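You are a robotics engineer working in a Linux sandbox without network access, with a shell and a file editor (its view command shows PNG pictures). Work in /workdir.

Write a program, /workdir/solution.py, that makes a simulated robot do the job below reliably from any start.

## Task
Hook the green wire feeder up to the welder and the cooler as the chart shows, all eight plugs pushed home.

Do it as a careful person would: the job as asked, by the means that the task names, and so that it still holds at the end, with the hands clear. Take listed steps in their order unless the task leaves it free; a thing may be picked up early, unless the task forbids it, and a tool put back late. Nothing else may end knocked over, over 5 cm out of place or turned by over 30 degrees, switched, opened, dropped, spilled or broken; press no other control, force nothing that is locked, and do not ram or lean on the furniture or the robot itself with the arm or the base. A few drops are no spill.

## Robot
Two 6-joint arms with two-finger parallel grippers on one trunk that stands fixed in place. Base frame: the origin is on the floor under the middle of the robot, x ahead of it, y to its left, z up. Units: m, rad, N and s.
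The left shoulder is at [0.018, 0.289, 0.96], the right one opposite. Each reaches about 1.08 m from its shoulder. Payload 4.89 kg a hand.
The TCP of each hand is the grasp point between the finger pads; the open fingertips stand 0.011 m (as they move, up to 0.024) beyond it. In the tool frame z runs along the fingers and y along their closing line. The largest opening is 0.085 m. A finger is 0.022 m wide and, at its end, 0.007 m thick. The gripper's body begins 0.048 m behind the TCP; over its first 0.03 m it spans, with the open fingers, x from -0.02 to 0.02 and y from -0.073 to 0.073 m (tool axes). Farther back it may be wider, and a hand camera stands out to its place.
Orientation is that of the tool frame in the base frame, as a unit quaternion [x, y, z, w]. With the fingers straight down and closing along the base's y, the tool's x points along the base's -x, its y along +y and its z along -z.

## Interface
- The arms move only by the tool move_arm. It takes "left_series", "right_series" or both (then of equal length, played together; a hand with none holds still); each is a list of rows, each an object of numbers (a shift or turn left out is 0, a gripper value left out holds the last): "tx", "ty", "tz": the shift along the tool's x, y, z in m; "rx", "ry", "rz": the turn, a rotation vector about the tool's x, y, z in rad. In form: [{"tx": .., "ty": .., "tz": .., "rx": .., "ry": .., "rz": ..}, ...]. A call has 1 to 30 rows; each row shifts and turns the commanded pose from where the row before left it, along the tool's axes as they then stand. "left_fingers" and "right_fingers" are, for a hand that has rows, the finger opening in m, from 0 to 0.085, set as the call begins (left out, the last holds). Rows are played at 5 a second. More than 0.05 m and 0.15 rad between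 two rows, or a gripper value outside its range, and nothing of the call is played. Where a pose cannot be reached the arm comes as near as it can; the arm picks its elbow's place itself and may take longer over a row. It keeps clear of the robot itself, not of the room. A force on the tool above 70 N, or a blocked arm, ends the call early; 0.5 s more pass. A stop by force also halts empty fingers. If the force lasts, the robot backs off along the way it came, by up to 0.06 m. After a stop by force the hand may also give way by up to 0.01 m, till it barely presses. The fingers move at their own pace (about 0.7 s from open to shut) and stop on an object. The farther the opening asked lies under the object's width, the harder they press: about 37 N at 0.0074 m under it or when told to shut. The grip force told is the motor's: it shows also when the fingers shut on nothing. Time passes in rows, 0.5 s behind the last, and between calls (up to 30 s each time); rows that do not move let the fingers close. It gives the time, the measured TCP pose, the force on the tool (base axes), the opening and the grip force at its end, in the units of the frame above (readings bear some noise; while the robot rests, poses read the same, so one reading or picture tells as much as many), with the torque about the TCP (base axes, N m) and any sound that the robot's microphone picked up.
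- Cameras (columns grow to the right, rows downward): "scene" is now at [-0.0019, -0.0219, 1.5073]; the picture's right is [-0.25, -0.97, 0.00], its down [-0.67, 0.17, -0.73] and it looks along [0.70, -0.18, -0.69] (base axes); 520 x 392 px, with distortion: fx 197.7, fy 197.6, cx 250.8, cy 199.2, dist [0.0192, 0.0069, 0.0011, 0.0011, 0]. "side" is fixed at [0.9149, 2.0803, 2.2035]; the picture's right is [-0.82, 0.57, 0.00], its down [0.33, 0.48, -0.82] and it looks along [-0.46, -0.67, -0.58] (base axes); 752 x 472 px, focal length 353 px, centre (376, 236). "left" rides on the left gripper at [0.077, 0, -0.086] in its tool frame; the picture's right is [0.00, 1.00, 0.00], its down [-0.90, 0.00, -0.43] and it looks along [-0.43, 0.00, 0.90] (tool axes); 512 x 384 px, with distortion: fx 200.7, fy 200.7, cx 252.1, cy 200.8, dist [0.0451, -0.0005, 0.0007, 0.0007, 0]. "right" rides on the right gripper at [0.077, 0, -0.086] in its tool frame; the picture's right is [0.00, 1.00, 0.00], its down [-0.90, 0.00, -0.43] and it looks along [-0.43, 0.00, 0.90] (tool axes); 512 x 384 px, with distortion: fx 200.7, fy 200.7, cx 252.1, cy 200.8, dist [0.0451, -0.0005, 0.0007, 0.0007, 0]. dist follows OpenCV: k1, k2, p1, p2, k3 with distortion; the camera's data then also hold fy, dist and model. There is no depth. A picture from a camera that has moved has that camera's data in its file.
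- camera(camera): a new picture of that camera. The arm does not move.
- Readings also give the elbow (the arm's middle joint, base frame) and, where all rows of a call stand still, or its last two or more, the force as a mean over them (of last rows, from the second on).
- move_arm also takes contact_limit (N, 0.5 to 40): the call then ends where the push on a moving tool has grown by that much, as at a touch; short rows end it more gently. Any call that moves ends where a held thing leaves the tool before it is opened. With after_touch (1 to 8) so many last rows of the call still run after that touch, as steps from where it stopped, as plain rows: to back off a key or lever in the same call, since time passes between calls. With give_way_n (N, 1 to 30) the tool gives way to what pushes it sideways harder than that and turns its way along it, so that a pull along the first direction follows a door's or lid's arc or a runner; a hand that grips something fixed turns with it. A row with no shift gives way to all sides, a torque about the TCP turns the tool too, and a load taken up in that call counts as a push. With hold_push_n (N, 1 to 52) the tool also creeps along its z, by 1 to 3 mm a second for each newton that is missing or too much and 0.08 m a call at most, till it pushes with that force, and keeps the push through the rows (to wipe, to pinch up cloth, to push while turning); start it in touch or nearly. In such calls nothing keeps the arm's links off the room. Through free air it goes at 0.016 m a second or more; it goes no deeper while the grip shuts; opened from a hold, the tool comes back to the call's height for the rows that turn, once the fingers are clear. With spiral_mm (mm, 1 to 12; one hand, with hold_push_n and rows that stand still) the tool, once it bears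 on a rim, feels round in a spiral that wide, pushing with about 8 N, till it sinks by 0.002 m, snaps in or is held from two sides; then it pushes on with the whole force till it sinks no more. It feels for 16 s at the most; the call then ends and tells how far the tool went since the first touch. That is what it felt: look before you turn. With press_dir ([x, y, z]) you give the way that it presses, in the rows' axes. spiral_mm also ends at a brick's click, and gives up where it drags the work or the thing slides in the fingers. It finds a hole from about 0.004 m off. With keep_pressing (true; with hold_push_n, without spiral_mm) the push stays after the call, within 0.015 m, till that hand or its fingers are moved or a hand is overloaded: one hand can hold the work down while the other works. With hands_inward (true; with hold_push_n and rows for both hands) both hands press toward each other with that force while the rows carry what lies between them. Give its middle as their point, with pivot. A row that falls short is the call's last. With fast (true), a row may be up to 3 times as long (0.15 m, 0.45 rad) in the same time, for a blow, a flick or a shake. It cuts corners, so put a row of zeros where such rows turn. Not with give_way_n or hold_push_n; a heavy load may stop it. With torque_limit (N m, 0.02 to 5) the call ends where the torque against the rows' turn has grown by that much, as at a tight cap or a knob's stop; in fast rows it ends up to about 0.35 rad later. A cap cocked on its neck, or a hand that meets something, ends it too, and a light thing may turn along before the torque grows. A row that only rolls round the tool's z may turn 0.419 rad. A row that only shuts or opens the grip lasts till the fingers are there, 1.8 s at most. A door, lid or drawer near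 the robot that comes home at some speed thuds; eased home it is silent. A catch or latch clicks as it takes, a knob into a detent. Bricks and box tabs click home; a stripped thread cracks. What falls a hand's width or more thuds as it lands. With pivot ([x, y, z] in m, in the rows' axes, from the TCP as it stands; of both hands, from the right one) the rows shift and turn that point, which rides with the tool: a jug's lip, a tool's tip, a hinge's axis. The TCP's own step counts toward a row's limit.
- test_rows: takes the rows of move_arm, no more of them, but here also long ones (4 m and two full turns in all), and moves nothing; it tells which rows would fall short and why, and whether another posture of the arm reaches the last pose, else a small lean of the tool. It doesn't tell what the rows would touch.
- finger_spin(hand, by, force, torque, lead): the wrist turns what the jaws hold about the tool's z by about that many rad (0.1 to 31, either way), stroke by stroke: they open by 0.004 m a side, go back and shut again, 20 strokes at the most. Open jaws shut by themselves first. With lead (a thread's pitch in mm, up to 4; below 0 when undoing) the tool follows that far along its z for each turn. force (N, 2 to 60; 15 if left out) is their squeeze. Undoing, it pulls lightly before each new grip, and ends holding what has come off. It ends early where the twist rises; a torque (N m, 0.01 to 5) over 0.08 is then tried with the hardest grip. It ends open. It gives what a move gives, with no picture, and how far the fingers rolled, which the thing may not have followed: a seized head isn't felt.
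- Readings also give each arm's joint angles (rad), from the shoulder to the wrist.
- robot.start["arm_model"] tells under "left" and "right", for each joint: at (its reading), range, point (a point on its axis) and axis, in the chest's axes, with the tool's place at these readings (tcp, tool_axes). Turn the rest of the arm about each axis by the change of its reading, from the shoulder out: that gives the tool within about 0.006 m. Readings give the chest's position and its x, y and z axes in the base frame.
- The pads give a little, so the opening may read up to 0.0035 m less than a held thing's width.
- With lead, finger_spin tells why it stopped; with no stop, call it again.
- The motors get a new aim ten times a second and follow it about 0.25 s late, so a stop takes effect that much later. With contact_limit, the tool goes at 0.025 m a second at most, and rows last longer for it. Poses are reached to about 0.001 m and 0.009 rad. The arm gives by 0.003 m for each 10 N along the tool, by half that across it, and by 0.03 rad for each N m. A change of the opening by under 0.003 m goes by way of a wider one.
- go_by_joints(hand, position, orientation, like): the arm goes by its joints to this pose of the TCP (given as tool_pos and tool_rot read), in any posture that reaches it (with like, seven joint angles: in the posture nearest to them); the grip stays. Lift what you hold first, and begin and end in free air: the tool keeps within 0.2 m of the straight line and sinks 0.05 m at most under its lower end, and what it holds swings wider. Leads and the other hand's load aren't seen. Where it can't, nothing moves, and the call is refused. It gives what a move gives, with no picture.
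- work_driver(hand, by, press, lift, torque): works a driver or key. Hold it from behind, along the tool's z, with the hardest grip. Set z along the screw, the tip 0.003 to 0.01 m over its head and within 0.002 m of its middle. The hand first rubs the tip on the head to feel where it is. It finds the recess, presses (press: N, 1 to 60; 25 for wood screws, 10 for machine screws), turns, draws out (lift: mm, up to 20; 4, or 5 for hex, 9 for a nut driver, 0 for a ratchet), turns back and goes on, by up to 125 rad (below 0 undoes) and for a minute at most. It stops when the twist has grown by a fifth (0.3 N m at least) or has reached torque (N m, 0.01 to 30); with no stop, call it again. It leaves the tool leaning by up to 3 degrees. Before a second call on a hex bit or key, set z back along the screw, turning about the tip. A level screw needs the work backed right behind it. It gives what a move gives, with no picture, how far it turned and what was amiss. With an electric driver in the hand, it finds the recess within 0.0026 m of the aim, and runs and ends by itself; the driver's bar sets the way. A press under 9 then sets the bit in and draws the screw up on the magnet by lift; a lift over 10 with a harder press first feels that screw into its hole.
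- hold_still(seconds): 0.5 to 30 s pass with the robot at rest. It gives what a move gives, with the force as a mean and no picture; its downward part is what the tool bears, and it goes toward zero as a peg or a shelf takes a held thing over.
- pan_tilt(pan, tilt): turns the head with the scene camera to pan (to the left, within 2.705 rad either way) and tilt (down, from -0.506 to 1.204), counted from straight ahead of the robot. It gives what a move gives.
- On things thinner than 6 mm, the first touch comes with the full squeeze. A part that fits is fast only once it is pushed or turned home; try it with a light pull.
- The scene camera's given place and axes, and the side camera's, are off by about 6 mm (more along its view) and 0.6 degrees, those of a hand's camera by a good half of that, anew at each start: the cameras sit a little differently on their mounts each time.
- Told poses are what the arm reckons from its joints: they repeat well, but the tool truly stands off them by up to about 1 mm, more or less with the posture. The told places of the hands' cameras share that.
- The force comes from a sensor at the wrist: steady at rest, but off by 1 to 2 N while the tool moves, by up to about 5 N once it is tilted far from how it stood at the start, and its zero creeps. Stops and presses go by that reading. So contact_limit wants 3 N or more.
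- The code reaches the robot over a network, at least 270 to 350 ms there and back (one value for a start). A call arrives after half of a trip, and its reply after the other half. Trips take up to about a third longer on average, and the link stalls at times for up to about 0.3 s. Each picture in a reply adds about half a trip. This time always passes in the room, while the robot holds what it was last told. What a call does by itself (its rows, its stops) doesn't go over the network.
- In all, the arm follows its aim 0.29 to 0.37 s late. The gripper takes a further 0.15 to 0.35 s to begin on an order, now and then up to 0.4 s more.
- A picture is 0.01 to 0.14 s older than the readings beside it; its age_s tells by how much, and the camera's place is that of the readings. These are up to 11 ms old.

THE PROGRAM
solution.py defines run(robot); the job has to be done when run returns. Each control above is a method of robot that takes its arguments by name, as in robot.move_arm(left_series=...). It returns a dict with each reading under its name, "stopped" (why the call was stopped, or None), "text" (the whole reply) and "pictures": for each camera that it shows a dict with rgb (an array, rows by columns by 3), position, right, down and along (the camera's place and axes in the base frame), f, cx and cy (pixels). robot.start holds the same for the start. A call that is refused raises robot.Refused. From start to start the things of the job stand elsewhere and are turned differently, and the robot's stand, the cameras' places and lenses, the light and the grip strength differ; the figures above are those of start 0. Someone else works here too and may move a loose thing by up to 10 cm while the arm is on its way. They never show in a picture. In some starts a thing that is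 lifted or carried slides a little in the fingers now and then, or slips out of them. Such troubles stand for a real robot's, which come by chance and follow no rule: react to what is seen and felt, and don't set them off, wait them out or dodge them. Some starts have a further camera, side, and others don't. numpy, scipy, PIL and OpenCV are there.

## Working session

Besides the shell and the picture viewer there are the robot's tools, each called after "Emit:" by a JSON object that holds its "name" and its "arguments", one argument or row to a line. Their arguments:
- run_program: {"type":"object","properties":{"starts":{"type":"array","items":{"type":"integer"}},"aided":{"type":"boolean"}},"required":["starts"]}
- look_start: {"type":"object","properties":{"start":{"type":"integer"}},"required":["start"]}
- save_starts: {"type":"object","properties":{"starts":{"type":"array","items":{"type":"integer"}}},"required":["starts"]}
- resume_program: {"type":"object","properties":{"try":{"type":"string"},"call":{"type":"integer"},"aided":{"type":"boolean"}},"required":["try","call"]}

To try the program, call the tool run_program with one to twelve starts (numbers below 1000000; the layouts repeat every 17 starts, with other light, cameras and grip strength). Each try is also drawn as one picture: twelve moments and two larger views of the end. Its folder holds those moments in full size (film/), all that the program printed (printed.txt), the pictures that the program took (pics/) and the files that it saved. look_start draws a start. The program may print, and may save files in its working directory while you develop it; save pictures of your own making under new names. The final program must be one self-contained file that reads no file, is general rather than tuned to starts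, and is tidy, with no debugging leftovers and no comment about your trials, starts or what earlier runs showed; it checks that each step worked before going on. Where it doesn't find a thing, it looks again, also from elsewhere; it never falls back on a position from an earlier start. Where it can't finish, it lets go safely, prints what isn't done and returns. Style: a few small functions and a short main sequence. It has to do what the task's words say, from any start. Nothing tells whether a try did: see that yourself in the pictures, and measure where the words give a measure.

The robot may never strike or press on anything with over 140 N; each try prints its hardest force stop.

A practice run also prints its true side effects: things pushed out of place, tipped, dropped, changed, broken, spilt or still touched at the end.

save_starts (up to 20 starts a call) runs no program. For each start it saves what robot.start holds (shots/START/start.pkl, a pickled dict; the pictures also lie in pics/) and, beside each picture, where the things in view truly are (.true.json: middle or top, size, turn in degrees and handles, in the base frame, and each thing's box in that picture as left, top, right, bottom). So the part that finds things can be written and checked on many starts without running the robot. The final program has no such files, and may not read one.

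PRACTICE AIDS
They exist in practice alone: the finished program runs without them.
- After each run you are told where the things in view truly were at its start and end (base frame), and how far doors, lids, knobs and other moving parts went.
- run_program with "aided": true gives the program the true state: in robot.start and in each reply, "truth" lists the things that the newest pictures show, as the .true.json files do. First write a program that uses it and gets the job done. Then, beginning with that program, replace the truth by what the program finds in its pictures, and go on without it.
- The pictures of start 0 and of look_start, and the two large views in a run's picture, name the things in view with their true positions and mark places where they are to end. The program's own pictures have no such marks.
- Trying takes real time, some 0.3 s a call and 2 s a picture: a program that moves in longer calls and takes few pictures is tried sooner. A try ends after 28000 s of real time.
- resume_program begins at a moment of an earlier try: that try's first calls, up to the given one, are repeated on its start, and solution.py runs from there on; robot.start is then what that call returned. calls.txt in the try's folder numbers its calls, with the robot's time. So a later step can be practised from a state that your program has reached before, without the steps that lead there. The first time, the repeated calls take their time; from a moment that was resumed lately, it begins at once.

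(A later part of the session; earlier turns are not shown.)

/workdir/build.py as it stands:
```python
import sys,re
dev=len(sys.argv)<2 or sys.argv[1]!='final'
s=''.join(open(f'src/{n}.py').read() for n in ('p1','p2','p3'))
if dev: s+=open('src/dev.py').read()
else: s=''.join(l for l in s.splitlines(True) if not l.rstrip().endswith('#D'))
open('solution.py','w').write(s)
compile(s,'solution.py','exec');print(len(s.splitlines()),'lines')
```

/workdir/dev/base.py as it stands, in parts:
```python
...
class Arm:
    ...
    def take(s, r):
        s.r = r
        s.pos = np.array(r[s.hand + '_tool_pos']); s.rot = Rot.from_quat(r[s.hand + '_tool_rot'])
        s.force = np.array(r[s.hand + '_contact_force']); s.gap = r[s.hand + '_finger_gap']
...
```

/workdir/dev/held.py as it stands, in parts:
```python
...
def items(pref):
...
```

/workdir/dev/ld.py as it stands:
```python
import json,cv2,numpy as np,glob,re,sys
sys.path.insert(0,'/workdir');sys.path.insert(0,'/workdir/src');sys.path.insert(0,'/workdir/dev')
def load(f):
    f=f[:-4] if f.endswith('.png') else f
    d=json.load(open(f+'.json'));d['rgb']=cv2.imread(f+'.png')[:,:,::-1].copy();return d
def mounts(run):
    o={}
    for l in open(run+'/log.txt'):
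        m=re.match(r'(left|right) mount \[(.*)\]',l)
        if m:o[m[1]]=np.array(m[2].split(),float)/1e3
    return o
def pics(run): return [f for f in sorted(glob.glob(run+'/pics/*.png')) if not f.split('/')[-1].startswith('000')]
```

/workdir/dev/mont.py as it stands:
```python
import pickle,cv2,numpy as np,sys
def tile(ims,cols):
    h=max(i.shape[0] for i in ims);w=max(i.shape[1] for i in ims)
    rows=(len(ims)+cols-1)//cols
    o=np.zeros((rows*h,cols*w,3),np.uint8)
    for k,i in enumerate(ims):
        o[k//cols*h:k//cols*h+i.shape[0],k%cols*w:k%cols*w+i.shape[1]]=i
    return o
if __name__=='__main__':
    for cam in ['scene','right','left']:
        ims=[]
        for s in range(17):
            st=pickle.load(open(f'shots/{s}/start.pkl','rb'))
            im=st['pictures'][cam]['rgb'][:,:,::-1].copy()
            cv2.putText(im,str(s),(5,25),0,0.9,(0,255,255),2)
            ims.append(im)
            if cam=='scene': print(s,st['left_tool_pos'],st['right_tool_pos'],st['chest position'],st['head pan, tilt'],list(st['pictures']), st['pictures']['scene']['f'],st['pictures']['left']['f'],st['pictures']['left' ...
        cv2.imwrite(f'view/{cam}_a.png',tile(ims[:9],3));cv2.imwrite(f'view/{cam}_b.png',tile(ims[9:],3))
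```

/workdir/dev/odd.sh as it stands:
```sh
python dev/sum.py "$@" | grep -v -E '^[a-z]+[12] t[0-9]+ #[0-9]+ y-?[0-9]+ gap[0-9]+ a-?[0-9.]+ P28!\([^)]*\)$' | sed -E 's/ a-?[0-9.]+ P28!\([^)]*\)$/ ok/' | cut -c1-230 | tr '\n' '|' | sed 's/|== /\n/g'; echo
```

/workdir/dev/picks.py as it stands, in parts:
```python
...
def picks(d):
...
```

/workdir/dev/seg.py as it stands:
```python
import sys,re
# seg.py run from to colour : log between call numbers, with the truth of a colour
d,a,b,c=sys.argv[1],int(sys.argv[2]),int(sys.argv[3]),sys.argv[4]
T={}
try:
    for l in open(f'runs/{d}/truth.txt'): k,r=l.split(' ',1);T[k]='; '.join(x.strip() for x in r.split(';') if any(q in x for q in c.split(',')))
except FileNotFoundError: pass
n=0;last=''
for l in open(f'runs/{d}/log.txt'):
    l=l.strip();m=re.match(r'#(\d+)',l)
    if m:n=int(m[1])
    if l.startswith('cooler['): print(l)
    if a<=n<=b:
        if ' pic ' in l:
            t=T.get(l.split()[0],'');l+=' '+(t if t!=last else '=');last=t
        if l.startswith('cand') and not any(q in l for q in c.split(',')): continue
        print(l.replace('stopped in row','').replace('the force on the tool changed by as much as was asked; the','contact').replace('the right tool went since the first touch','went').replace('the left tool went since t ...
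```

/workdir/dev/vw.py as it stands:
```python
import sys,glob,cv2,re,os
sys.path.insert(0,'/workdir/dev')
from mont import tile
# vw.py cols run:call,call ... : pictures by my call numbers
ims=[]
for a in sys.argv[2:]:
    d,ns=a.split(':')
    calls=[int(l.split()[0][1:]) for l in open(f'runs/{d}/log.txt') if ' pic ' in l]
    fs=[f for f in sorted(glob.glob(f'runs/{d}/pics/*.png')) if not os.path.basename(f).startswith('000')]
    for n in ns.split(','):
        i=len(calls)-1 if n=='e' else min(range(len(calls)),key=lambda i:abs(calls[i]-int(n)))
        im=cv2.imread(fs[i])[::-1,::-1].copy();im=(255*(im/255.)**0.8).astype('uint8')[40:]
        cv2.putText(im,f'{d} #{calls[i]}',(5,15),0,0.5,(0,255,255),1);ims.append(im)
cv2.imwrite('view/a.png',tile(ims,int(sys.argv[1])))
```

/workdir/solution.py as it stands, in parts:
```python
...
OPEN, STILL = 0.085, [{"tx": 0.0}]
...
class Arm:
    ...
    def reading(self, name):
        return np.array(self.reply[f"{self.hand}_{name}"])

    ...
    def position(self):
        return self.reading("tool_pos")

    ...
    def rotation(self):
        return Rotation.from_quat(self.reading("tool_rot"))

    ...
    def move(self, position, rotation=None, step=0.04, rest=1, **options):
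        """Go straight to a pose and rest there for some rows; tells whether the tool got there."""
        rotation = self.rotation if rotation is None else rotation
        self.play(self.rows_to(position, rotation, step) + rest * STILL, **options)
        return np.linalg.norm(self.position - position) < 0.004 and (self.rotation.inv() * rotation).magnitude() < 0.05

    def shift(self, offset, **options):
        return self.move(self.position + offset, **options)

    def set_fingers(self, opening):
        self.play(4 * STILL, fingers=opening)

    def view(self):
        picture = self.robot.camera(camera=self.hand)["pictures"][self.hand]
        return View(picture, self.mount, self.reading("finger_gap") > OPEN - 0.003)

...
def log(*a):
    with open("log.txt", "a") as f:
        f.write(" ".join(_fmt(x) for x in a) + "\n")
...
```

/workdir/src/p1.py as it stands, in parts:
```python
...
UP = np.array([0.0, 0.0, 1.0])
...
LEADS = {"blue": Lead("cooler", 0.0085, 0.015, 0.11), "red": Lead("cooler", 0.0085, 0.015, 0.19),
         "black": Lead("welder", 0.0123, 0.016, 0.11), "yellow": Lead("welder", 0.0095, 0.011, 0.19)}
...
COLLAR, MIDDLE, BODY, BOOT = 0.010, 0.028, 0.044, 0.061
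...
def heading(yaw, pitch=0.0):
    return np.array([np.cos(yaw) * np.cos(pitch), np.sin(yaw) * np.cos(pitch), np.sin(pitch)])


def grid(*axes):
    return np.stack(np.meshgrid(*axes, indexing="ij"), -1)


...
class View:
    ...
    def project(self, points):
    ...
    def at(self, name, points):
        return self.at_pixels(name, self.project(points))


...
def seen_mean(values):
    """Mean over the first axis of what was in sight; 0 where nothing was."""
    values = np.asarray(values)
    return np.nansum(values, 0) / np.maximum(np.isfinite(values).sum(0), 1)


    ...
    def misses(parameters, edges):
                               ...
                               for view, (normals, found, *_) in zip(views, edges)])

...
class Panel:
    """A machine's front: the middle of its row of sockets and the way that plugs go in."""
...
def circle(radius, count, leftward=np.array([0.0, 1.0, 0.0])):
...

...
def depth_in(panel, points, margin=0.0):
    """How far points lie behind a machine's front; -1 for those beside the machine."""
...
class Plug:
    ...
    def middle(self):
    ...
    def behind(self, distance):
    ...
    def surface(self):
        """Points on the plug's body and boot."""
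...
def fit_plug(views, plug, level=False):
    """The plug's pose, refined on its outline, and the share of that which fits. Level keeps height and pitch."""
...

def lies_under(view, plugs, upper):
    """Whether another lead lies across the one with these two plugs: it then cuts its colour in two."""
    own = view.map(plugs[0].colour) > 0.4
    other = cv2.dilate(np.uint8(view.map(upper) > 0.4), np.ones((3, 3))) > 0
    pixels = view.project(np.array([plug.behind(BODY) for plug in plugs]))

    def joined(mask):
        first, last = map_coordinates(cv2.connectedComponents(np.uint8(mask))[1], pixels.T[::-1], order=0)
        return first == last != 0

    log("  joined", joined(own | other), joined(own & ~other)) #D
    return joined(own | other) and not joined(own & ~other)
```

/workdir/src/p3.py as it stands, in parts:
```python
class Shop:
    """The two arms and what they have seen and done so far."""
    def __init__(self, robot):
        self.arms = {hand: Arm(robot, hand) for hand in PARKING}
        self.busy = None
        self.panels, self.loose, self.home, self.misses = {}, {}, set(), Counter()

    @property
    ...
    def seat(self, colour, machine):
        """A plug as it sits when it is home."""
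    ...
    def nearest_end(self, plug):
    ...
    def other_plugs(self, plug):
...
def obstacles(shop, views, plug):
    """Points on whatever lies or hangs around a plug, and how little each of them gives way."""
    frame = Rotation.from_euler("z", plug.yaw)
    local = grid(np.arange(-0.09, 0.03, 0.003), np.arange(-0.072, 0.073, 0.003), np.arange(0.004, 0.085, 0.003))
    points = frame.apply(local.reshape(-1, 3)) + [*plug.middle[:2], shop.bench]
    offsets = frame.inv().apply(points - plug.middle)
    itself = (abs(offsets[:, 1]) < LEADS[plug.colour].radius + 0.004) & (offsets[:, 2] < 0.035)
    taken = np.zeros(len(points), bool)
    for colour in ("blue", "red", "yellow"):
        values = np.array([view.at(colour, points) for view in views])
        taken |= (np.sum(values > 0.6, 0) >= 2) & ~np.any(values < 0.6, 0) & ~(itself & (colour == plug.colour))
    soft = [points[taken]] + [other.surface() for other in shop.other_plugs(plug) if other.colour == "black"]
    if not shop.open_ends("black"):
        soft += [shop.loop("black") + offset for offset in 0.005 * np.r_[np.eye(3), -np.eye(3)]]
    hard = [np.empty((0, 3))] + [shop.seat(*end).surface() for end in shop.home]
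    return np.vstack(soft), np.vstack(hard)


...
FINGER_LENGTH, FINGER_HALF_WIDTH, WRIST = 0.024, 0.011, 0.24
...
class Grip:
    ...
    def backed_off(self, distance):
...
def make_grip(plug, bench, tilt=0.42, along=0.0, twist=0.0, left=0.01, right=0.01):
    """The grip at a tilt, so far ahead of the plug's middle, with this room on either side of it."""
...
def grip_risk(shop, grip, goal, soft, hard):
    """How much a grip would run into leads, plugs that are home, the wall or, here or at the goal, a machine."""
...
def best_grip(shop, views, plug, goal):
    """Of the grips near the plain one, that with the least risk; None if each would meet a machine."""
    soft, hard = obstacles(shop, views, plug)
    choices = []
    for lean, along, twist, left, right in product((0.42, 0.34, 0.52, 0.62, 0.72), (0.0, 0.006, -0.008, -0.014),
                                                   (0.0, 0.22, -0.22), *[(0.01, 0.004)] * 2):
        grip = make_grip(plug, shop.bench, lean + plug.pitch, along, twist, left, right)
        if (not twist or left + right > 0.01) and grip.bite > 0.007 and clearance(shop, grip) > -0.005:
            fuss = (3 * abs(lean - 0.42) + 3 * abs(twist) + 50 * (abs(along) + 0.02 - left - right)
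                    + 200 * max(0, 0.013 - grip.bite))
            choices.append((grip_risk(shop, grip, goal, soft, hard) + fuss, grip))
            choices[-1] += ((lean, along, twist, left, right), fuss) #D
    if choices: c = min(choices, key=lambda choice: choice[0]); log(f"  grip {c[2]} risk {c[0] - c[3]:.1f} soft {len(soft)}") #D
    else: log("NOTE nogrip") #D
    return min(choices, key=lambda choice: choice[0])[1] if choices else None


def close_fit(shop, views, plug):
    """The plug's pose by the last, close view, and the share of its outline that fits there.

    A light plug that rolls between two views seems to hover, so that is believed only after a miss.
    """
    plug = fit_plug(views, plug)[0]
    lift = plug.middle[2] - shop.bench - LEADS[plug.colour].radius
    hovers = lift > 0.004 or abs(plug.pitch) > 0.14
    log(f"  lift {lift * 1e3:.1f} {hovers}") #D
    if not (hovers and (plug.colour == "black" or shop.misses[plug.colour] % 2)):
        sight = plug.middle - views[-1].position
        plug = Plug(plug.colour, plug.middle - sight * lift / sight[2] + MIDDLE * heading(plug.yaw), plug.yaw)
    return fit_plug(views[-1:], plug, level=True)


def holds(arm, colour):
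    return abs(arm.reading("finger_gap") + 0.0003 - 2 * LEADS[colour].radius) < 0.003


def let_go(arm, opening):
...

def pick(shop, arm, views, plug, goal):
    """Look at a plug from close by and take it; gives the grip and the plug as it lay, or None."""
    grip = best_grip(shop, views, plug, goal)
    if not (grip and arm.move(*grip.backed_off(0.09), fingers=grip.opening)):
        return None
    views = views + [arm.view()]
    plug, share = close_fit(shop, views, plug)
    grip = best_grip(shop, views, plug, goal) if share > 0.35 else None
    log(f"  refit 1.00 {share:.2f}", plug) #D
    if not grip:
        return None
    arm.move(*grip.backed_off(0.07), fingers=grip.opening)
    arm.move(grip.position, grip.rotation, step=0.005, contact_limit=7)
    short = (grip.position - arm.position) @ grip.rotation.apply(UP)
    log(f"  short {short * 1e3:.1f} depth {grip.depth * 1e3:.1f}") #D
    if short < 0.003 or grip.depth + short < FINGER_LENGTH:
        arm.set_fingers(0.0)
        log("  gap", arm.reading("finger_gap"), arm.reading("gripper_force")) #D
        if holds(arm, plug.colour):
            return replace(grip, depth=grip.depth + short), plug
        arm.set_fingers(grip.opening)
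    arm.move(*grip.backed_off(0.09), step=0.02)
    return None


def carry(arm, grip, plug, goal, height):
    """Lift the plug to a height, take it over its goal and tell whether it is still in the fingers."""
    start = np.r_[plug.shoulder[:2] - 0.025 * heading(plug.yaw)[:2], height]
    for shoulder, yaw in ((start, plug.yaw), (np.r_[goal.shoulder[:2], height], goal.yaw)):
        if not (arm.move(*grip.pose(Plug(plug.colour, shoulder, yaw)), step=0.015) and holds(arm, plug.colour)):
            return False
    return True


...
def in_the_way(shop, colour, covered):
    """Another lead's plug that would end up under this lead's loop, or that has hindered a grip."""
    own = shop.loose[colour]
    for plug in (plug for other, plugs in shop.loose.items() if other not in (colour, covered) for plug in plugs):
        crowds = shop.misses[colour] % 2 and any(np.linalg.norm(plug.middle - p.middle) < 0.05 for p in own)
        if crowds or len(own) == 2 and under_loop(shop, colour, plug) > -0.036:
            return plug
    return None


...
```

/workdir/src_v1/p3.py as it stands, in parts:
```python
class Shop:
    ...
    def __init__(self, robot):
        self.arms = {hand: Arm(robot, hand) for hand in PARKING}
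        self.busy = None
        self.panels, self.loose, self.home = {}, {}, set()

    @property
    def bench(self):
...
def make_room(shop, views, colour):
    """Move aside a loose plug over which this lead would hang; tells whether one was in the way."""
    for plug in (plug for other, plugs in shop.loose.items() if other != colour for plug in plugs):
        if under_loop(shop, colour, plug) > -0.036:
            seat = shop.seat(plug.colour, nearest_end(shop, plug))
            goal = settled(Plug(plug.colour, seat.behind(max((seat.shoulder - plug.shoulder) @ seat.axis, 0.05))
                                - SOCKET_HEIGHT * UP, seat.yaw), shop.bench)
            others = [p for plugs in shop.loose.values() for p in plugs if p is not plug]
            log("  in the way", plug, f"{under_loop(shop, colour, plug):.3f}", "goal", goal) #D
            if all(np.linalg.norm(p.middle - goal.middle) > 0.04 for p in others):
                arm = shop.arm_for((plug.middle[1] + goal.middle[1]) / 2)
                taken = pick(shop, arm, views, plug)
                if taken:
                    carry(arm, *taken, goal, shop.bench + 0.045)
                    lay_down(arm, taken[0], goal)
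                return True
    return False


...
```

Emit:
{"name": "run_program", "arguments": {
  "starts": [85,87,88,90,92,93,95,96],
  "aided": true
}}

```text
start 85: the program ran to its end; ended at 815 s after 340 calls; force stops 0; side effects: none; picture: runs/024_start85/film.png
truly, at the start (base frame, m): black power lead middle [0.675, -0.314, 0.747]; black plug middle [0.758, -0.246, 0.752], turned -85.0 degrees; black plug middle [0.768, -0.366, 0.752], turned -85.0 degrees; yellow control lead middle [0.678, -0.352, 0.744]; yellow plug middle [0.758, -0.189, 0.749], turned -72.0 degrees; yellow plug middle [0.838, -0.436, 0.749], turned -72.0 degrees; blue hose middle [0.688, 0.086, 0.745]; blue plug middle [0.774, 0.149, 0.748], turned -88.0 degrees; blue plug middle [0.778, 0.029, 0.748], turned -88.0 degrees; red hose middle [0.655, 0.047, 0.745]; red plug middle [0.752, 0.196, 0.748], turned -78.0 degrees; red plug middle [0.804, -0.048, 0.748], turned -78.0 degrees
truly, at the end (base frame, m): black power lead middle [0.8, -0.264, 0.794]; black plug middle [0.872, -0.206, 0.802], turned -91.0 degrees; black plug middle [0.905, -0.32, 0.801], turned -95.0 degrees; yellow control lead middle [0.76, -0.254, 0.783]; yellow plug middle [0.87, -0.137, 0.801], turned -90.0 degrees; yellow plug middle [0.894, -0.384, 0.801], turned -97.0 degrees; blue hose middle [0.796, 0.063, 0.799]; blue plug middle [0.897, 0.118, 0.802], turned -91.0 degrees; blue plug middle [0.872, -0.003, 0.802], turned -90.0 degrees; red hose middle [0.759, 0.059, 0.785]; red plug middle [0.897, 0.184, 0.801], turned -90.0 degrees; red plug middle [0.872, -0.069, 0.802], turned -90.0 degrees
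All eight plugs are home.

start 87: the program ran to its end; ended at 942 s after 420 calls; force stops 0; side effects: none; picture: runs/024_start87/film.png
truly, at the start (base frame, m): black power lead middle [0.697, -0.366, 0.747]; black plug middle [0.779, -0.297, 0.752], turned -84.0 degrees; black plug middle [0.792, -0.417, 0.752], turned -84.0 degrees; yellow control lead middle [0.677, -0.381, 0.744]; yellow plug middle [0.783, -0.234, 0.749], turned -82.0 degrees; yellow plug middle [0.819, -0.492, 0.749], turned -82.0 degrees; blue hose middle [0.694, 0.057, 0.745]; blue plug middle [0.795, 0.091, 0.748], turned -106.0 degrees; blue plug middle [0.763, -0.025, 0.748], turned -106.0 degrees; red hose middle [0.643, 0.051, 0.745]; red plug middle [0.779, 0.166, 0.748], turned -94.0 degrees; red plug middle [0.76, -0.083, 0.748], turned -94.0 degrees
truly, at the end (base frame, m): black power lead middle [0.781, -0.317, 0.796]; black plug middle [0.872, -0.257, 0.802], turned -90.0 degrees; black plug middle [0.866, -0.379, 0.801], turned -88.0 degrees; yellow control lead middle [0.746, -0.316, 0.775]; yellow plug middle [0.87, -0.187, 0.801], turned -90.0 degrees; yellow plug middle [0.866, -0.445, 0.802], turned -88.0 degrees; blue hose middle [0.779, -0.002, 0.797]; blue plug middle [0.864, 0.063, 0.801], turned -83.0 degrees; blue plug middle [0.872, -0.054, 0.802], turned -88.0 degrees; red hose middle [0.736, -0.006, 0.784]; red plug middle [0.854, 0.128, 0.801], turned -82.0 degrees; red plug middle [0.872, -0.119, 0.801], turned -90.0 degrees
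All eight plugs are home.

start 88: the program ran to its end; ended at 647 s after 272 calls; force stops 0; side effects: none; picture: runs/024_start88/film.png
truly, at the start (base frame, m): black power lead middle [0.722, -0.385, 0.747]; black plug middle [0.792, -0.304, 0.752], turned -75.0 degrees; black plug middle [0.823, -0.42, 0.752], turned -75.0 degrees; yellow control lead middle [0.652, -0.383, 0.744]; yellow plug middle [0.744, -0.228, 0.749], turned -77.0 degrees; yellow plug middle [0.803, -0.481, 0.749], turned -77.0 degrees; blue hose middle [0.725, 0.007, 0.745]; blue plug middle [0.788, 0.094, 0.748], turned -70.0 degrees; blue plug middle [0.829, -0.019, 0.748], turned -70.0 degrees; red hose middle [0.687, 0.044, 0.745]; red plug middle [0.816, 0.166, 0.748], turned -91.0 degrees; red plug middle [0.81, -0.084, 0.748], turned -91.0 degrees
truly, at the end (base frame, m): black power lead middle [0.801, -0.306, 0.794]; black plug middle [0.872, -0.256, 0.802], turned -92.0 degrees; black plug middle [0.908, -0.356, 0.802], turned -98.0 degrees; yellow control lead middle [0.756, -0.296, 0.77]; yellow plug middle [0.87, -0.187, 0.801], turned -90.0 degrees; yellow plug middle [0.893, -0.418, 0.801], turned -102.0 degrees; blue hose middle [0.801, -0.009, 0.796]; blue plug middle [0.909, 0.044, 0.802], turned -75.0 degrees; blue plug middle [0.871, -0.055, 0.802], turned -87.0 degrees; red hose middle [0.751, -0.021, 0.782]; red plug middle [0.888, 0.106, 0.801], turned -72.0 degrees; red plug middle [0.871, -0.12, 0.801], turned -88.0 degrees
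All eight plugs are home.

start 90: the program ran to its end; ended at 559 s after 244 calls; force stops 0; side effects: none; picture: runs/024_start90/film.png
truly, at the start (base frame, m): black power lead middle [0.687, -0.47, 0.747]; black plug middle [0.762, -0.395, 0.752], turned -79.0 degrees; black plug middle [0.785, -0.513, 0.752], turned -79.0 degrees; yellow control lead middle [0.659, -0.48, 0.744]; yellow plug middle [0.749, -0.323, 0.749], turned -76.0 degrees; yellow plug middle [0.813, -0.575, 0.749], turned -76.0 degrees; blue hose middle [0.745, -0.081, 0.745]; blue plug middle [0.84, -0.03, 0.748], turned -96.0 degrees; blue plug middle [0.827, -0.15, 0.748], turned -96.0 degrees; red hose middle [0.663, -0.113, 0.745]; red plug middle [0.774, 0.027, 0.748], turned -83.0 degrees; red plug middle [0.804, -0.222, 0.748], turned -83.0 degrees
truly, at the end (base frame, m): black power lead middle [0.78, -0.406, 0.795]; black plug middle [0.872, -0.356, 0.801], turned -93.0 degrees; black plug middle [0.869, -0.458, 0.802], turned -89.0 degrees; yellow control lead middle [0.741, -0.403, 0.773]; yellow plug middle [0.869, -0.287, 0.802], turned -90.0 degrees; yellow plug middle [0.865, -0.523, 0.801], turned -91.0 degrees; blue hose middle [0.786, -0.095, 0.796]; blue plug middle [0.879, -0.036, 0.801], turned -90.0 degrees; blue plug middle [0.872, -0.153, 0.802], turned -89.0 degrees; red hose middle [0.748, -0.096, 0.785]; red plug middle [0.877, 0.03, 0.802], turned -88.0 degrees; red plug middle [0.872, -0.219, 0.801], turned -90.0 degrees
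All eight plugs are home.

start 92: the program ran to its end; ended at 606 s after 264 calls; force stops 0; side effects: none; picture: runs/024_start92/film.png
truly, at the start (base frame, m): black power lead middle [0.707, -0.37, 0.747]; black plug middle [0.774, -0.286, 0.752], turned -73.0 degrees; black plug middle [0.81, -0.4, 0.752], turned -72.0 degrees; yellow control lead middle [0.643, -0.359, 0.744]; yellow plug middle [0.773, -0.233, 0.749], turned -92.0 degrees; yellow plug middle [0.764, -0.493, 0.749], turned -92.0 degrees; blue hose middle [0.693, 0.027, 0.745]; blue plug middle [0.769, 0.102, 0.748], turned -80.0 degrees; blue plug middle [0.79, -0.016, 0.748], turned -80.0 degrees; red hose middle [0.677, 0.062, 0.745]; red plug middle [0.822, 0.164, 0.748], turned -100.0 degrees; red plug middle [0.781, -0.083, 0.748], turned -99.0 degrees
truly, at the end (base frame, m): black power lead middle [0.799, -0.295, 0.794]; black plug middle [0.882, -0.246, 0.802], turned -94.0 degrees; black plug middle [0.895, -0.356, 0.801], turned -99.0 degrees; yellow control lead middle [0.756, -0.287, 0.77]; yellow plug middle [0.881, -0.178, 0.801], turned -92.0 degrees; yellow plug middle [0.879, -0.419, 0.801], turned -101.0 degrees; blue hose middle [0.797, 0.009, 0.798]; blue plug middle [0.887, 0.068, 0.801], turned -87.0 degrees; blue plug middle [0.887, -0.045, 0.802], turned -90.0 degrees; red hose middle [0.756, 0.009, 0.785]; red plug middle [0.882, 0.133, 0.801], turned -87.0 degrees; red plug middle [0.885, -0.11, 0.801], turned -91.0 degrees
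All eight plugs are home.

start 93: the program ran to its end; ended at 652 s after 279 calls; force stops 0; side effects: none; picture: runs/024_start93/film.png
truly, at the start (base frame, m): black power lead middle [0.716, -0.425, 0.747]; black plug middle [0.754, -0.325, 0.752], turned -55.0 degrees; black plug middle [0.823, -0.423, 0.752], turned -55.0 degrees; yellow control lead middle [0.684, -0.347, 0.744]; yellow plug middle [0.822, -0.23, 0.749], turned -96.0 degrees; yellow plug middle [0.796, -0.489, 0.749], turned -96.0 degrees; blue hose middle [0.707, 0.049, 0.745]; blue plug middle [0.801, 0.1, 0.748], turned -96.0 degrees; blue plug middle [0.789, -0.02, 0.748], turned -96.0 degrees; red hose middle [0.651, 0.052, 0.745]; red plug middle [0.8, 0.149, 0.748], turned -102.0 degrees; red plug middle [0.75, -0.096, 0.748], turned -102.0 degrees
truly, at the end (base frame, m): black power lead middle [0.791, -0.307, 0.796]; black plug middle [0.872, -0.256, 0.801], turned -92.0 degrees; black plug middle [0.891, -0.357, 0.802], turned -95.0 degrees; yellow control lead middle [0.749, -0.297, 0.771]; yellow plug middle [0.87, -0.187, 0.801], turned -90.0 degrees; yellow plug middle [0.88, -0.42, 0.802], turned -98.0 degrees; blue hose middle [0.792, 0.003, 0.797]; blue plug middle [0.89, 0.059, 0.801], turned -89.0 degrees; blue plug middle [0.872, -0.054, 0.802], turned -89.0 degrees; red hose middle [0.752, 0.002, 0.784]; red plug middle [0.887, 0.124, 0.801], turned -88.0 degrees; red plug middle [0.872, -0.119, 0.801], turned -90.0 degrees
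All eight plugs are home.

start 95: the program ran to its end; ended at 816 s after 391 calls; force stops 0; side effects: none; picture: runs/024_start95/film.png
truly, at the start (base frame, m): black power lead middle [0.716, -0.399, 0.747]; black plug middle [0.82, -0.377, 0.752], turned -112.0 degrees; black plug middle [0.775, -0.488, 0.752], turned -112.0 degrees; yellow control lead middle [0.634, -0.479, 0.744]; yellow plug middle [0.725, -0.323, 0.749], turned -76.0 degrees; yellow plug middle [0.787, -0.576, 0.749], turned -76.0 degrees; blue hose middle [0.706, -0.079, 0.745]; blue plug middle [0.781, -0.002, 0.748], turned -79.0 degrees; blue plug middle [0.805, -0.12, 0.748], turned -78.0 degrees; red hose middle [0.653, -0.039, 0.745]; red plug middle [0.8, 0.061, 0.748], turned -100.0 degrees; red plug middle [0.754, -0.185, 0.748], turned -100.0 degrees
truly, at the end (base frame, m): black power lead middle [0.791, -0.409, 0.795]; black plug middle [0.872, -0.356, 0.802], turned -92.0 degrees; black plug middle [0.889, -0.463, 0.801], turned -92.0 degrees; yellow control lead middle [0.75, -0.405, 0.773]; yellow plug middle [0.87, -0.287, 0.802], turned -90.0 degrees; yellow plug middle [0.882, -0.528, 0.802], turned -94.0 degrees; blue hose middle [0.781, -0.091, 0.795]; blue plug middle [0.866, -0.031, 0.801], turned -93.0 degrees; blue plug middle [0.872, -0.153, 0.802], turned -90.0 degrees; red hose middle [0.743, -0.123, 0.796]; red plug middle [0.861, -0.069, 0.762], turned -124.0 degrees; red plug middle [0.872, -0.219, 0.801], turned -89.0 degrees
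Not done: red plug at the cooler

start 96: the program ran to its end; ended at 627 s after 268 calls; force stops 0; side effects: none; picture: runs/024_start96/film.png
truly, at the start (base frame, m): black power lead middle [0.726, -0.385, 0.747]; black plug middle [0.8, -0.308, 0.752], turned -78.0 degrees; black plug middle [0.825, -0.425, 0.752], turned -78.0 degrees; yellow control lead middle [0.658, -0.32, 0.744]; yellow plug middle [0.819, -0.238, 0.749], turned -109.0 degrees; yellow plug middle [0.734, -0.484, 0.749], turned -109.0 degrees; blue hose middle [0.734, 0.009, 0.745]; blue plug middle [0.822, 0.069, 0.748], turned -90.0 degrees; blue plug middle [0.822, -0.051, 0.748], turned -90.0 degrees; red hose middle [0.627, 0.045, 0.744]; red plug middle [0.766, 0.155, 0.748], turned -96.0 degrees; red plug middle [0.739, -0.093, 0.748], turned -96.0 degrees
truly, at the end (base frame, m): black power lead middle [0.793, -0.314, 0.795]; black plug middle [0.872, -0.256, 0.802], turned -91.0 degrees; black plug middle [0.892, -0.368, 0.801], turned -91.0 degrees; yellow control lead middle [0.756, -0.309, 0.77]; yellow plug middle [0.869, -0.187, 0.801], turned -90.0 degrees; yellow plug middle [0.888, -0.434, 0.801], turned -92.0 degrees; blue hose middle [0.778, 0.011, 0.798]; blue plug middle [0.86, 0.076, 0.802], turned -91.0 degrees; blue plug middle [0.872, -0.052, 0.801], turned -91.0 degrees; red hose middle [0.744, 0.012, 0.785]; red plug middle [0.864, 0.142, 0.801], turned -93.0 degrees; red plug middle [0.872, -0.119, 0.801], turned -90.0 degrees
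All eight plugs are home.
```

```bash
cd /workdir; bash dev/odd.sh 024_start85 024_start87 024_start95 | sed -E 's/ t[0-9]+//g; s/ gap(1[6-9]|2[3-5])//g; s/GRIP[0-9.]+//g' | cut -c1-1500; for s in 85 87 95; do grep -n -A3 SCRAMBLED runs/024_start$s/log.txt | grep pic | head -1; done
```

```text
== runs/024_start85| #22 y2 #37 y-14 g(.52,.0,.22,.004,.01) r10.8 #54 y18 #69 y27 SCRAMBLED|blue2 #92 y-19  ok|blue1 lift 9.0 True #112 y-1 a-0.8 P28-(6,0.2) PR0-(16,1.5)|blue1 lift 8.1 True #134 y-6 p-18 short43.0|blue1 lift 8.7 True #143 y-7 a-0.8 P28-(7,1.0) PR0-(19,0.8) joined True False outer first|yellow2 #173 y12 short6.1
runs/024_start87| #20 y8 #35 y-22 g(.42,.0,.0,.01,.01) r1.0 #52 y-15 #67 y-37 SCRAMBLED|blue2 #88 y-42  ok|blue1 lift 7.6 True #108 y11 a0.2 P28-(-8,0.1) PR0-(-5,1.3) PR-5-(3,-3.7) PR-5-(11,-12.4)|blue1 lift 4.4 True #132 y14 p-10 ok|red1 #176 y21 a0.0 P28!(4,-1.0) joined True False outer first|yellow1 #224 y5 short12.6|yellow1 #233 y6 short12.2|yellow1 #242 y6 short12.2 joined True False outer first|yellow1 #265 y4 short12.0|yellow1 #274 y6 short12.4|yellow1 #283 y6 short12.1 joined True False outer first|yellow1 #306 y8 short12.0|yellow1 #315 y8 short12.1|yellow1 #324 y7 short11.6|black2 ROOM yellow #333 y8
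runs/024_start95| #20 y-10 #35 y16 g(.72,.0,.22,.004,.01) r7.9 #50 y13 g(.42,-.014,.22,.004,.01) r4.7 g(.42,.0,.0,.01,.01) r4.6 #65 y19 short6.4 SCRAMBLED joined True False outer first|red1 #100 y-9 short15.5|red1 lift 4.2 True #109 y-8 short15.7|red1 #118 y-9 short15.7|yellow1 #193 y-25 a0.5 P28!(0,-0.5) joined True False outer first|red1 lift 4.6 True #227 y-9 short15.6|red1 lift 4.8 True #236 y-9 short15.2|red1 lift 4.0 True #245 y-9 short15.5 joined True False outer first|red1 #268 y-11 short15.2|red1 lift 4.2 True #277 y-11 short15.6|red1 #286 y-12 short15.1|blue2 ROOM red #295 y-13 short16.1|blue2 ROOM red #304 y-12 short15.9|blue2 ROOM red #313 y-13 short15.4|blue2 #322 y4  ok|blue1 lift 0.9 True #342 y30 ok|red1|red1 lift 21.6 True #374 y-33 short26.8|red1|
80-      #80 pic right
79-      #78 pic left
81-      #70 pic right
```

```bash
cd /workdir; python dev/vw.py 3 024_start87:222,224 024_start85:112 024_start95:98,100,374; for r in 87:224:yellow 95:100:red 85:112:blue 85:134:blue; do IFS=: read s k c <<< $r; python dev/seg.py 024_start$s $k $((k+4)) $c | grep -E 'pic|grip|refit' | cut -c1-150; done
```

```text
#224 pic right yellow [0.87, -0.187, 0.801] -1 -1; yellow [0.787, -0.383, 0.75] 6 1
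grip (0.42, 0.0, 0.0, 0.01, 0.01) risk 0.0 soft 216
refit 1.00 0.89 yellow[0.7853 -0.3833 0.7495 yaw 5 pitch -0]
#100 pic right red [0.8, -0.035, 0.75] -8 4; red [0.872, -0.219, 0.802] 0 0
grip (0.34, 0.006, 0.0, 0.004, 0.01) risk 4.3 soft 571
refit 1.00 0.83 red[0.8015 -0.0359 0.7471 yaw -9 pitch 0]
#112 pic left blue [0.897, 0.118, 0.801] 0 -1; blue [0.863, 0.002, 0.754] -6 16
grip (0.42, 0.0, 0.0, 0.01, 0.01) risk 0.0 soft 1051
refit 1.00 0.75 blue[0.8702 0.0012 0.7482 yaw -1 pitch -0]
#134 pic left blue [0.897, 0.119, 0.801] -1 -2; blue [0.864, -0.004, 0.754] -10 17
grip (0.42, 0.0, 0.0, 0.01, 0.01) risk 0.5 soft 994
refit 1.00 1.00 blue[0.8633 -0.0045 0.7547 yaw -6 pitch -18]
```

View /workdir/view/a.png

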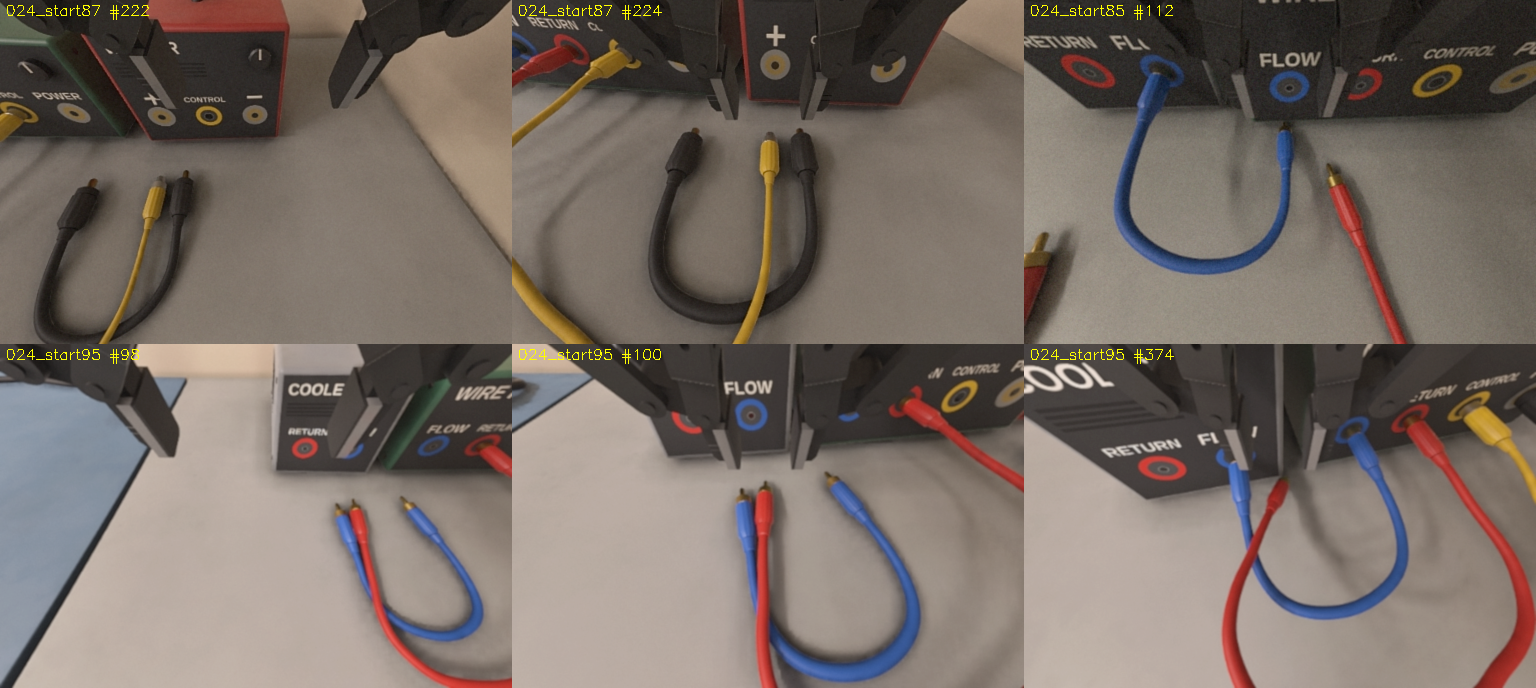

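```bash
cd /workdir; python build.py >/dev/null; cat > dev/t18.py <<'E'
from picks import *
class Rb: start={}
for d in sorted(sum((glob.glob(f'runs/{a}*') for a in sys.argv[1:]),[])):
    for k,plug,V,P,t in picks(d):
        if t[1][2]-0.74-S.LEADS[plug.colour].radius<0.001 and t[3]<3 and not (d.endswith('018_start46') and plug.colour=='blue'): continue
        shop=S.Shop(Rb);shop.panels=P
        tri,s3=S.fit_plug(V,S.fit_plug(V[:2],plug)[0])
        lift=tri.middle[2]-shop.bench-S.LEADS[plug.colour].radius;sight=tri.middle-V[-1].position
        if lift<0.004 and abs(tri.pitch)<0.14: continue
        flat=S.Plug(plug.colour,tri.middle-sight*lift/sight[2]+S.MIDDLE*S.heading(tri.yaw),tri.yaw)
        h,sh=S.fit_plug(V[-1:],tri,True);f,sf=S.fit_plug(V[-1:],flat,True)
        print(d[5:],k,plug.colour,'true lift %.0f pitch %.0f | est lift %.1f pitch %.0f s3 %.2f hover %.2f flat %.2f'%((t[1][2]-0.74-S.LEADS[plug.colour].radius)*1e3,t[3],lift*1e3,np.degrees(tri.pitch),s3,sh,sf))
E
OMP_NUM_THREADS=1 python dev/t18.py 018_start46 018_start32 022_start66 023 024; python dev/seg.py 024_start87 220 223 black | grep -E 'pic|cand' | cut -c1-140;  python dev/seg.py 024_start85 134 140 blue | grep -E 'contact|short' | cut -c1-140
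```

```text
018_start32 #163 black true lift 3 pitch 9 | est lift 2.6 pitch -11 s3 0.91 hover 0.89 flat 0.75
018_start46 #46 blue true lift -0 pitch 0 | est lift 16.2 pitch -14 s3 0.46 hover 0.78 flat 0.06
018_start46 #61 blue true lift -0 pitch 0 | est lift 6.6 pitch -2 s3 0.81 hover 0.83 flat 0.94
022_start66 #155 black true lift 3 pitch 9 | est lift 5.5 pitch -10 s3 0.89 hover 0.83 flat 0.75
023_start77 #221 blue true lift 2 pitch 7 | est lift 3.2 pitch -10 s3 1.00 hover 1.00 flat 0.89
024_start85 #112 blue true lift 6 pitch 16 | est lift 9.0 pitch -19 s3 1.00 hover 1.00 flat 0.75
024_start85 #134 blue true lift 6 pitch 17 | est lift 8.1 pitch -18 s3 1.00 hover 1.00 flat 0.83
024_start85 #143 blue true lift 6 pitch 17 | est lift 8.7 pitch -18 s3 0.89 hover 1.00 flat 0.83
024_start87 #108 blue true lift 5 pitch 14 | est lift 7.6 pitch -16 s3 0.96 hover 1.00 flat 0.78
024_start87 #132 blue true lift 3 pitch 7 | est lift 4.4 pitch -10 s3 1.00 hover 0.94 flat 0.83
024_start93 #215 black true lift 2 pitch 7 | est lift 3.4 pitch -9 s3 0.87 hover 0.88 flat 1.00
024_start95 #109 red true lift 2 pitch 4 | est lift 4.2 pitch -5 s3 0.72 hover 0.78 flat 0.78
024_start95 #227 red true lift 2 pitch 4 | est lift 4.6 pitch -4 s3 0.83 hover 0.83 flat 0.78
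024_start95 #236 red true lift 2 pitch 5 | est lift 4.8 pitch -8 s3 0.65 hover 0.83 flat 0.83
024_start95 #245 red true lift 2 pitch 5 | est lift 4.1 pitch -6 s3 0.83 hover 0.83 flat 0.83
024_start95 #277 red true lift 2 pitch 5 | est lift 4.2 pitch -4 s3 0.80 hover 0.89 flat 0.83
024_start95 #374 red true lift 19 pitch 32 | est lift 21.5 pitch -32 s3 0.76 hover 0.83 flat 0.83
#220 pic right black [0.779, -0.297, 0.752] 6 0; black [0.792, -0.417, 0.752] 6 0
#222 pic right =
cand lift 0.0 share 0.94 black[0.7791 -0.2970 0.7518 yaw 8 pitch -4]
cand lift 0.0 share 0.64 black[0.7899 -0.4169 0.7533 yaw 4 pitch -4]
cand lift 0.015 share 0.44 black[0.7798 -0.4147 0.7652 yaw 3 pitch 1]
#136 t=354.0 left [0.8537, -0.0034, 0.8121] F [-0.8 -0.9  1.3] gap 0.037  8 (left hand): contact c []
short 43.0 depth 13.0
```

```bash
cd /workdir; rm -rf src_v2; cp -r src src_v2; python - <<'E'
s=open('src/p1.py').read()
s=s.replace('''def lies_under(view''','''def lead_pieces(views, plug, bench):
    """Pieces of the lead behind a plug, traced step by step; each is given as a plug whose middle lies there."""
    pieces, point, yaw = [], plug.behind(BOOT), plug.yaw
    for _ in range(8):
        ways = grid(yaw + np.linspace(-0.5, 0.5, 11), np.linspace(-0.45, 0.45, 7)).reshape(-1, 2)
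        steps = point - 0.018 * heading(*ways.T).T
        around = steps[:, None] + circle(0.003, 6, heading(yaw + np.pi / 2))[1:]
        scores = seen_mean([view.at(plug.colour, around).mean(-1) for view in views])
        best = np.argmax(scores - 0.1 * abs(ways - [yaw, 0]).sum(1) - (steps[:, 2] < bench + 0.003))
        if scores[best] < 0.6:
            break
        point, yaw = steps[best], ways[best, 0]
        pieces.append(Plug(plug.colour, point + MIDDLE * heading(yaw), yaw))
    return pieces


def lies_under(view''')
open('src/p1.py','w').write(s)

s=open('src/p3.py').read()
s=s.replace('''        self.panels, self.loose, self.home, self.misses = {}, {}, set(), Counter()
''','''        self.panels, self.loose, self.home = {}, {}, set()
        self.misses, self.failed_grips = Counter(), Counter()
''')
s=s.replace('''    taken = np.zeros(len(points), bool)
    for colour in ("blue", "red", "yellow"):
        values = np.array([view.at(colour, points) for view in views])
        taken |= (np.sum(values > 0.6, 0) >= 2) & ~np.any(values < 0.6, 0) & ~(itself & (colour == plug.colour))
    soft = [points[taken]] + [other.surface() for other in shop.other_plugs(plug) if other.colour == "black"]
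''','''    depth = np.max([depth_in(panel, points, 0.03) for panel in shop.panels.values()], 0)
    on_dark = depth > -0.005 - 1.3 * (points[:, 2] - shop.bench)
    soft = [other.surface() for other in shop.other_plugs(plug) if other.colour == "black"]
    for colour in LEADS:
        values = np.array([view.at(colour, points) for view in views])
        unsure = itself & (colour == plug.colour) | on_dark & (colour == "black")
        soft.append(points[(np.sum(values > 0.6, 0) >= 2) & ~np.any(values < 0.6, 0) & ~unsure])
''')
s=s.replace("*[(0.01, 0.004)] * 2):","*[(0.01, 0.004, 0.0015)] * 2):")
s=s.replace("if (not twist or left + right > 0.01) and","if left + right > (0.012 if twist else 0.007) and")
a=s.index('def close_fit('); b=s.index('def holds(')
s=s[:a]+'''def close_fit(shop, views, plug):
    """The plug's pose by the last, close view, and the share of its outline that fits there.

    A plug that rolls between two views seems to hover, so that is believed only of a good fit or after a miss.
    """
    plug, share = fit_plug(views, plug)
    lift = plug.middle[2] - shop.bench - LEADS[plug.colour].radius
    hovers = lift > 0.004 or abs(plug.pitch) > 0.14
    log(f"  lift {lift * 1e3:.1f} {hovers}") #D
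    if not (hovers and (share > 0.85 or shop.misses[plug.colour] % 2)):
        sight = plug.middle - views[-1].position
        plug = Plug(plug.colour, plug.middle - sight * lift / sight[2] + MIDDLE * heading(plug.yaw), plug.yaw)
    return fit_plug(views[-1:], plug, level=True)


'''+s[b:]
a=s.index('def pick('); b=s.index('def carry(')
s=s[:a]+'''def take(arm, grip, least, most):
    """Go down to a grip and shut the fingers; gives the grip as reached if they then hold something that wide."""
    arm.move(*grip.backed_off(0.07), fingers=grip.opening)
    arm.move(grip.position, grip.rotation, step=0.005, contact_limit=7)
    short = (grip.position - arm.position) @ grip.rotation.apply(UP)
    log(f"  short {short * 1e3:.1f} depth {grip.depth * 1e3:.1f}") #D
    if short < 0.003 or grip.depth + short < FINGER_LENGTH:
        arm.set_fingers(0.0)
        log("  gap", arm.reading("finger_gap"), arm.reading("gripper_force")) #D
        if least < arm.reading("finger_gap") < most:
            return replace(grip, depth=grip.depth + short)
        arm.set_fingers(grip.opening)
    arm.move(*grip.backed_off(0.09), step=0.02)
    return None


def drag_out(shop, arm, views, plug):
    """Draw a plug that cannot be gripped into the open, by the freest piece of its lead."""
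    choices = []
    for index, piece in enumerate(lead_pieces(views, plug, shop.bench)):
        around = obstacles(shop, views, piece)
        grips = [make_grip(piece, shop.bench, tilt, left=0.004, right=0.004) for tilt in (0.1, 0.35, 0.6)]
        choices += [(grip_risk(shop, grip, piece, *around) + 0.2 * index + grip.lean, grip) for grip in grips]
    risk, grip = min(choices, key=lambda choice: choice[0], default=(np.inf, None))
    log(f"NOTE drag n{len(choices) // 3} r{risk:.1f}", grip and grip.position) #D
    if risk < 10 and take(arm, grip, 0.002, 0.016):
        aside = np.clip(shop.seat(plug.colour, shop.nearest_end(plug)).middle[1] - plug.middle[1], -0.05, 0.05)
        arm.shift(0.03 * UP, step=0.01)
        arm.shift(np.array([-0.05, aside, 0.0]), step=0.005, contact_limit=5)
        arm.shift(-0.025 * UP, step=0.005, contact_limit=5)
        let_go(arm, grip.opening)


def pick(shop, arm, views, plug, goal):
    """Look at a plug from close by and take it; gives the grip and the plug as it lay, or None."""
    grip, width = best_grip(shop, views, plug, goal), 2 * LEADS[plug.colour].radius
    if grip and arm.move(*grip.backed_off(0.09), fingers=grip.opening):
        views = views + [arm.view()]
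        plug, share = close_fit(shop, views, plug)
        if share < 0.35:
            log("NOTE lost") #D
            return None
        grip = best_grip(shop, views, plug, goal)
        log(f"  refit 1.00 {share:.2f}", plug) #D
        grip = grip and take(arm, grip, width - 0.0033, width + 0.0027)
        if grip:
            return grip, plug
    shop.failed_grips[plug.colour] += 1
    if shop.failed_grips[plug.colour] % 2 == 0:
        drag_out(shop, arm, views, plug)
    return None


'''+s[b:]
s=s.replace('''    for plug in (plug for other, plugs in shop.loose.items() if other not in (colour, covered) for plug in plugs):
''','''    for plug in (plug for other, plugs in shop.loose.items() if other != colour for plug in plugs):
''')
s=s.replace("if crowds or len(own) == 2 and under_loop","if crowds or len(own) == 2 and plug.colour != covered and under_loop")
open('src/p3.py','w').write(s)
E
python build.py
cat > dev/resume.py <<'E'
# resume.py run home... : builds a solution that goes on with hook_up from a resumed moment
import sys,re
L=open(f'runs/{sys.argv[1]}/log.txt').read()
M={h:[float(x)/1e3 for x in re.search(h+r' mount \[(.*)\]',L)[1].split()] for h in ('left','right')}
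P=re.findall(r'(\w+)\[(\S+) (\S+) (\S+) yaw (\S+)\]',[l for l in L.splitlines() if l.startswith('cooler[')][0])
s=''.join(open(f'src/{n}.py').read() for n in ('p1','p2','p3','dev'))
s+=f'''

def survey(shop):
    r = shop.arms["left"].robot.move_arm(right_series=STILL)
    for h, arm in shop.arms.items():
        arm.mount, arm.reply = np.array({M}[h]), r
        log(h, "mount", arm.mount * 1e3)
    shop.panels = {{m[0]: Panel(m[0], np.array(m[1:4], float), np.radians(float(m[4]))) for m in {P}}}
    log(shop.panels)
    shop.busy = min(shop.arms.values(), key=lambda a: a.position[2])
    shop.home = {{tuple(e.split(":")) for e in {sys.argv[2:]}}}
    return True
'''
open('solution.py','w').write(s)
E
cat > dev/t19.py <<'E'
from picks import *
import cv2
from mont import tile
class Rb: start={}
ims=[]
for a in sys.argv[1:]:
  d,ks=a.split(':')
  for k,plug,V,P,t in picks('runs/'+d):
    if k[1:] in ks.split(','):
        shop=S.Shop(Rb);shop.panels=P
        one,s1=S.close_fit(shop,V,plug);pc=S.lead_pieces(V,one,shop.bench)
        g=S.best_grip(shop,V,one,one)
        print(a,[round((p.middle[2]-.74)*1e3) for p in pc],[round(S.grip_risk(shop,S.make_grip(p,shop.bench,.1,left=.004,right=.004),p,*S.obstacles(shop,V,p)),1) for p in pc],g and (round(g.lean,2),round(g.opening,4)))
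        im=cv2.resize(V[-1].picture['rgb'][...,::-1],None,fx=1,fy=1)
        for p in pc: cv2.circle(im,tuple(V[-1].project(p.middle).astype(int)),2,(0,255,0),-1)
        ims.append(im[::-1,::-1][100:,100:400].copy())
cv2.imwrite('view/a.png',tile(ims,5))
E
python dev/t19.py 024_start95:100,374 024_start87:224 024_start85:112 023_start83:205
```

```text
1044 lines
024_start95:100,374 [12, 12, 12, 12, 12, 12, 12, 12] [np.float64(8.7), np.float64(3.8), np.float64(0.2), np.float64(5.7), np.float64(6.8), np.float64(4.3), np.float64(1.2), np.float64(0.8)] (np.float64(0.42), 0.0285)
024_start95:100,374 [] [] (np.float64(0.42), 0.031)
024_start87:224 [12, 12, 12, 15, 15, 15, 23, 23] [np.float64(0.3), np.float64(0.0), np.float64(1.0), np.float64(36.3), np.float64(52.6), np.float64(27.4), np.float64(6.6), np.float64(0.6)] (np.float64(0.42), 0.0305)
024_start85:112 [31, 33, 36, 39, 46, 49, 52, 54] [np.float64(0.0), np.float64(0.0), np.float64(0.0), np.float64(0.0), np.float64(0.0), np.float64(0.0), np.float64(0.0), np.float64(0.0)] (np.float64(0.42), 0.037)
023_start83:205 [12, 12, 15, 15, 20, 28, 36, 43] [np.float64(1.7), np.float64(0.0), np.float64(0.0), np.float64(1.8), np.float64(1.4), np.float64(0.6), np.float64(0.0), np.float64(0.0)] (np.float64(0.42), 0.0386)
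```

View /workdir/view/a.png

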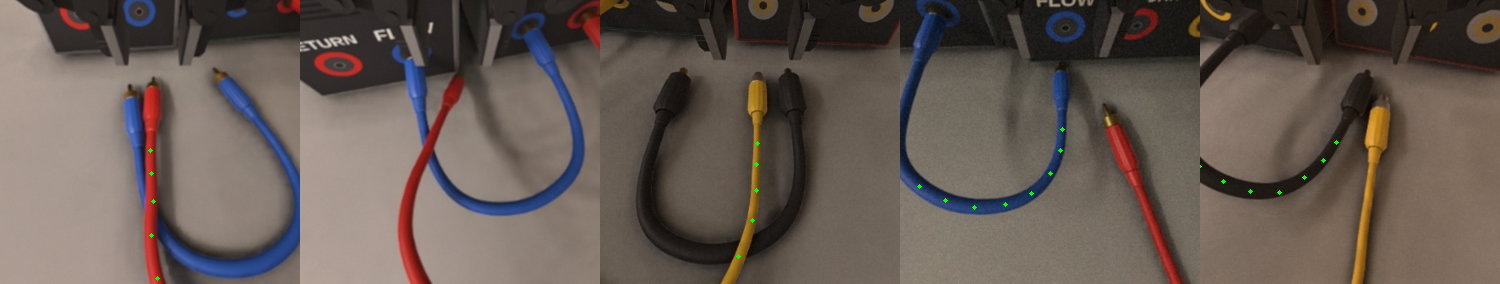

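```bash
cd /workdir; python - <<'E'
s=open('src/p3.py').read()
s=s.replace('''        around = obstacles(shop, views, piece)
        grips = [make_grip(piece, shop.bench, tilt, left=0.004, right=0.004) for tilt in (0.1, 0.35, 0.6)]
''','''        around, floor = obstacles(shop, views, piece), max(shop.bench, piece.middle[2] - 0.009)
        grips = [make_grip(piece, floor, tilt, left=0.004, right=0.004) for tilt in (0.1, 0.35, 0.6)]
''')
open('src/p3.py','w').write(s)
E
sed -n 92,100p runs/024_start95/calls.txt | tr '\n' ';'; python dev/resume.py 024_start95 red:feeder
```

```text
92 220.1 s move_arm;93 222.4 s move_arm;94 224.3 s move_arm;95 226.8 s move_arm;96 227.1 s camera;97 229.1 s move_arm;98 229.4 s camera;99 238.9 s move_arm;100 239.2 s camera;
```

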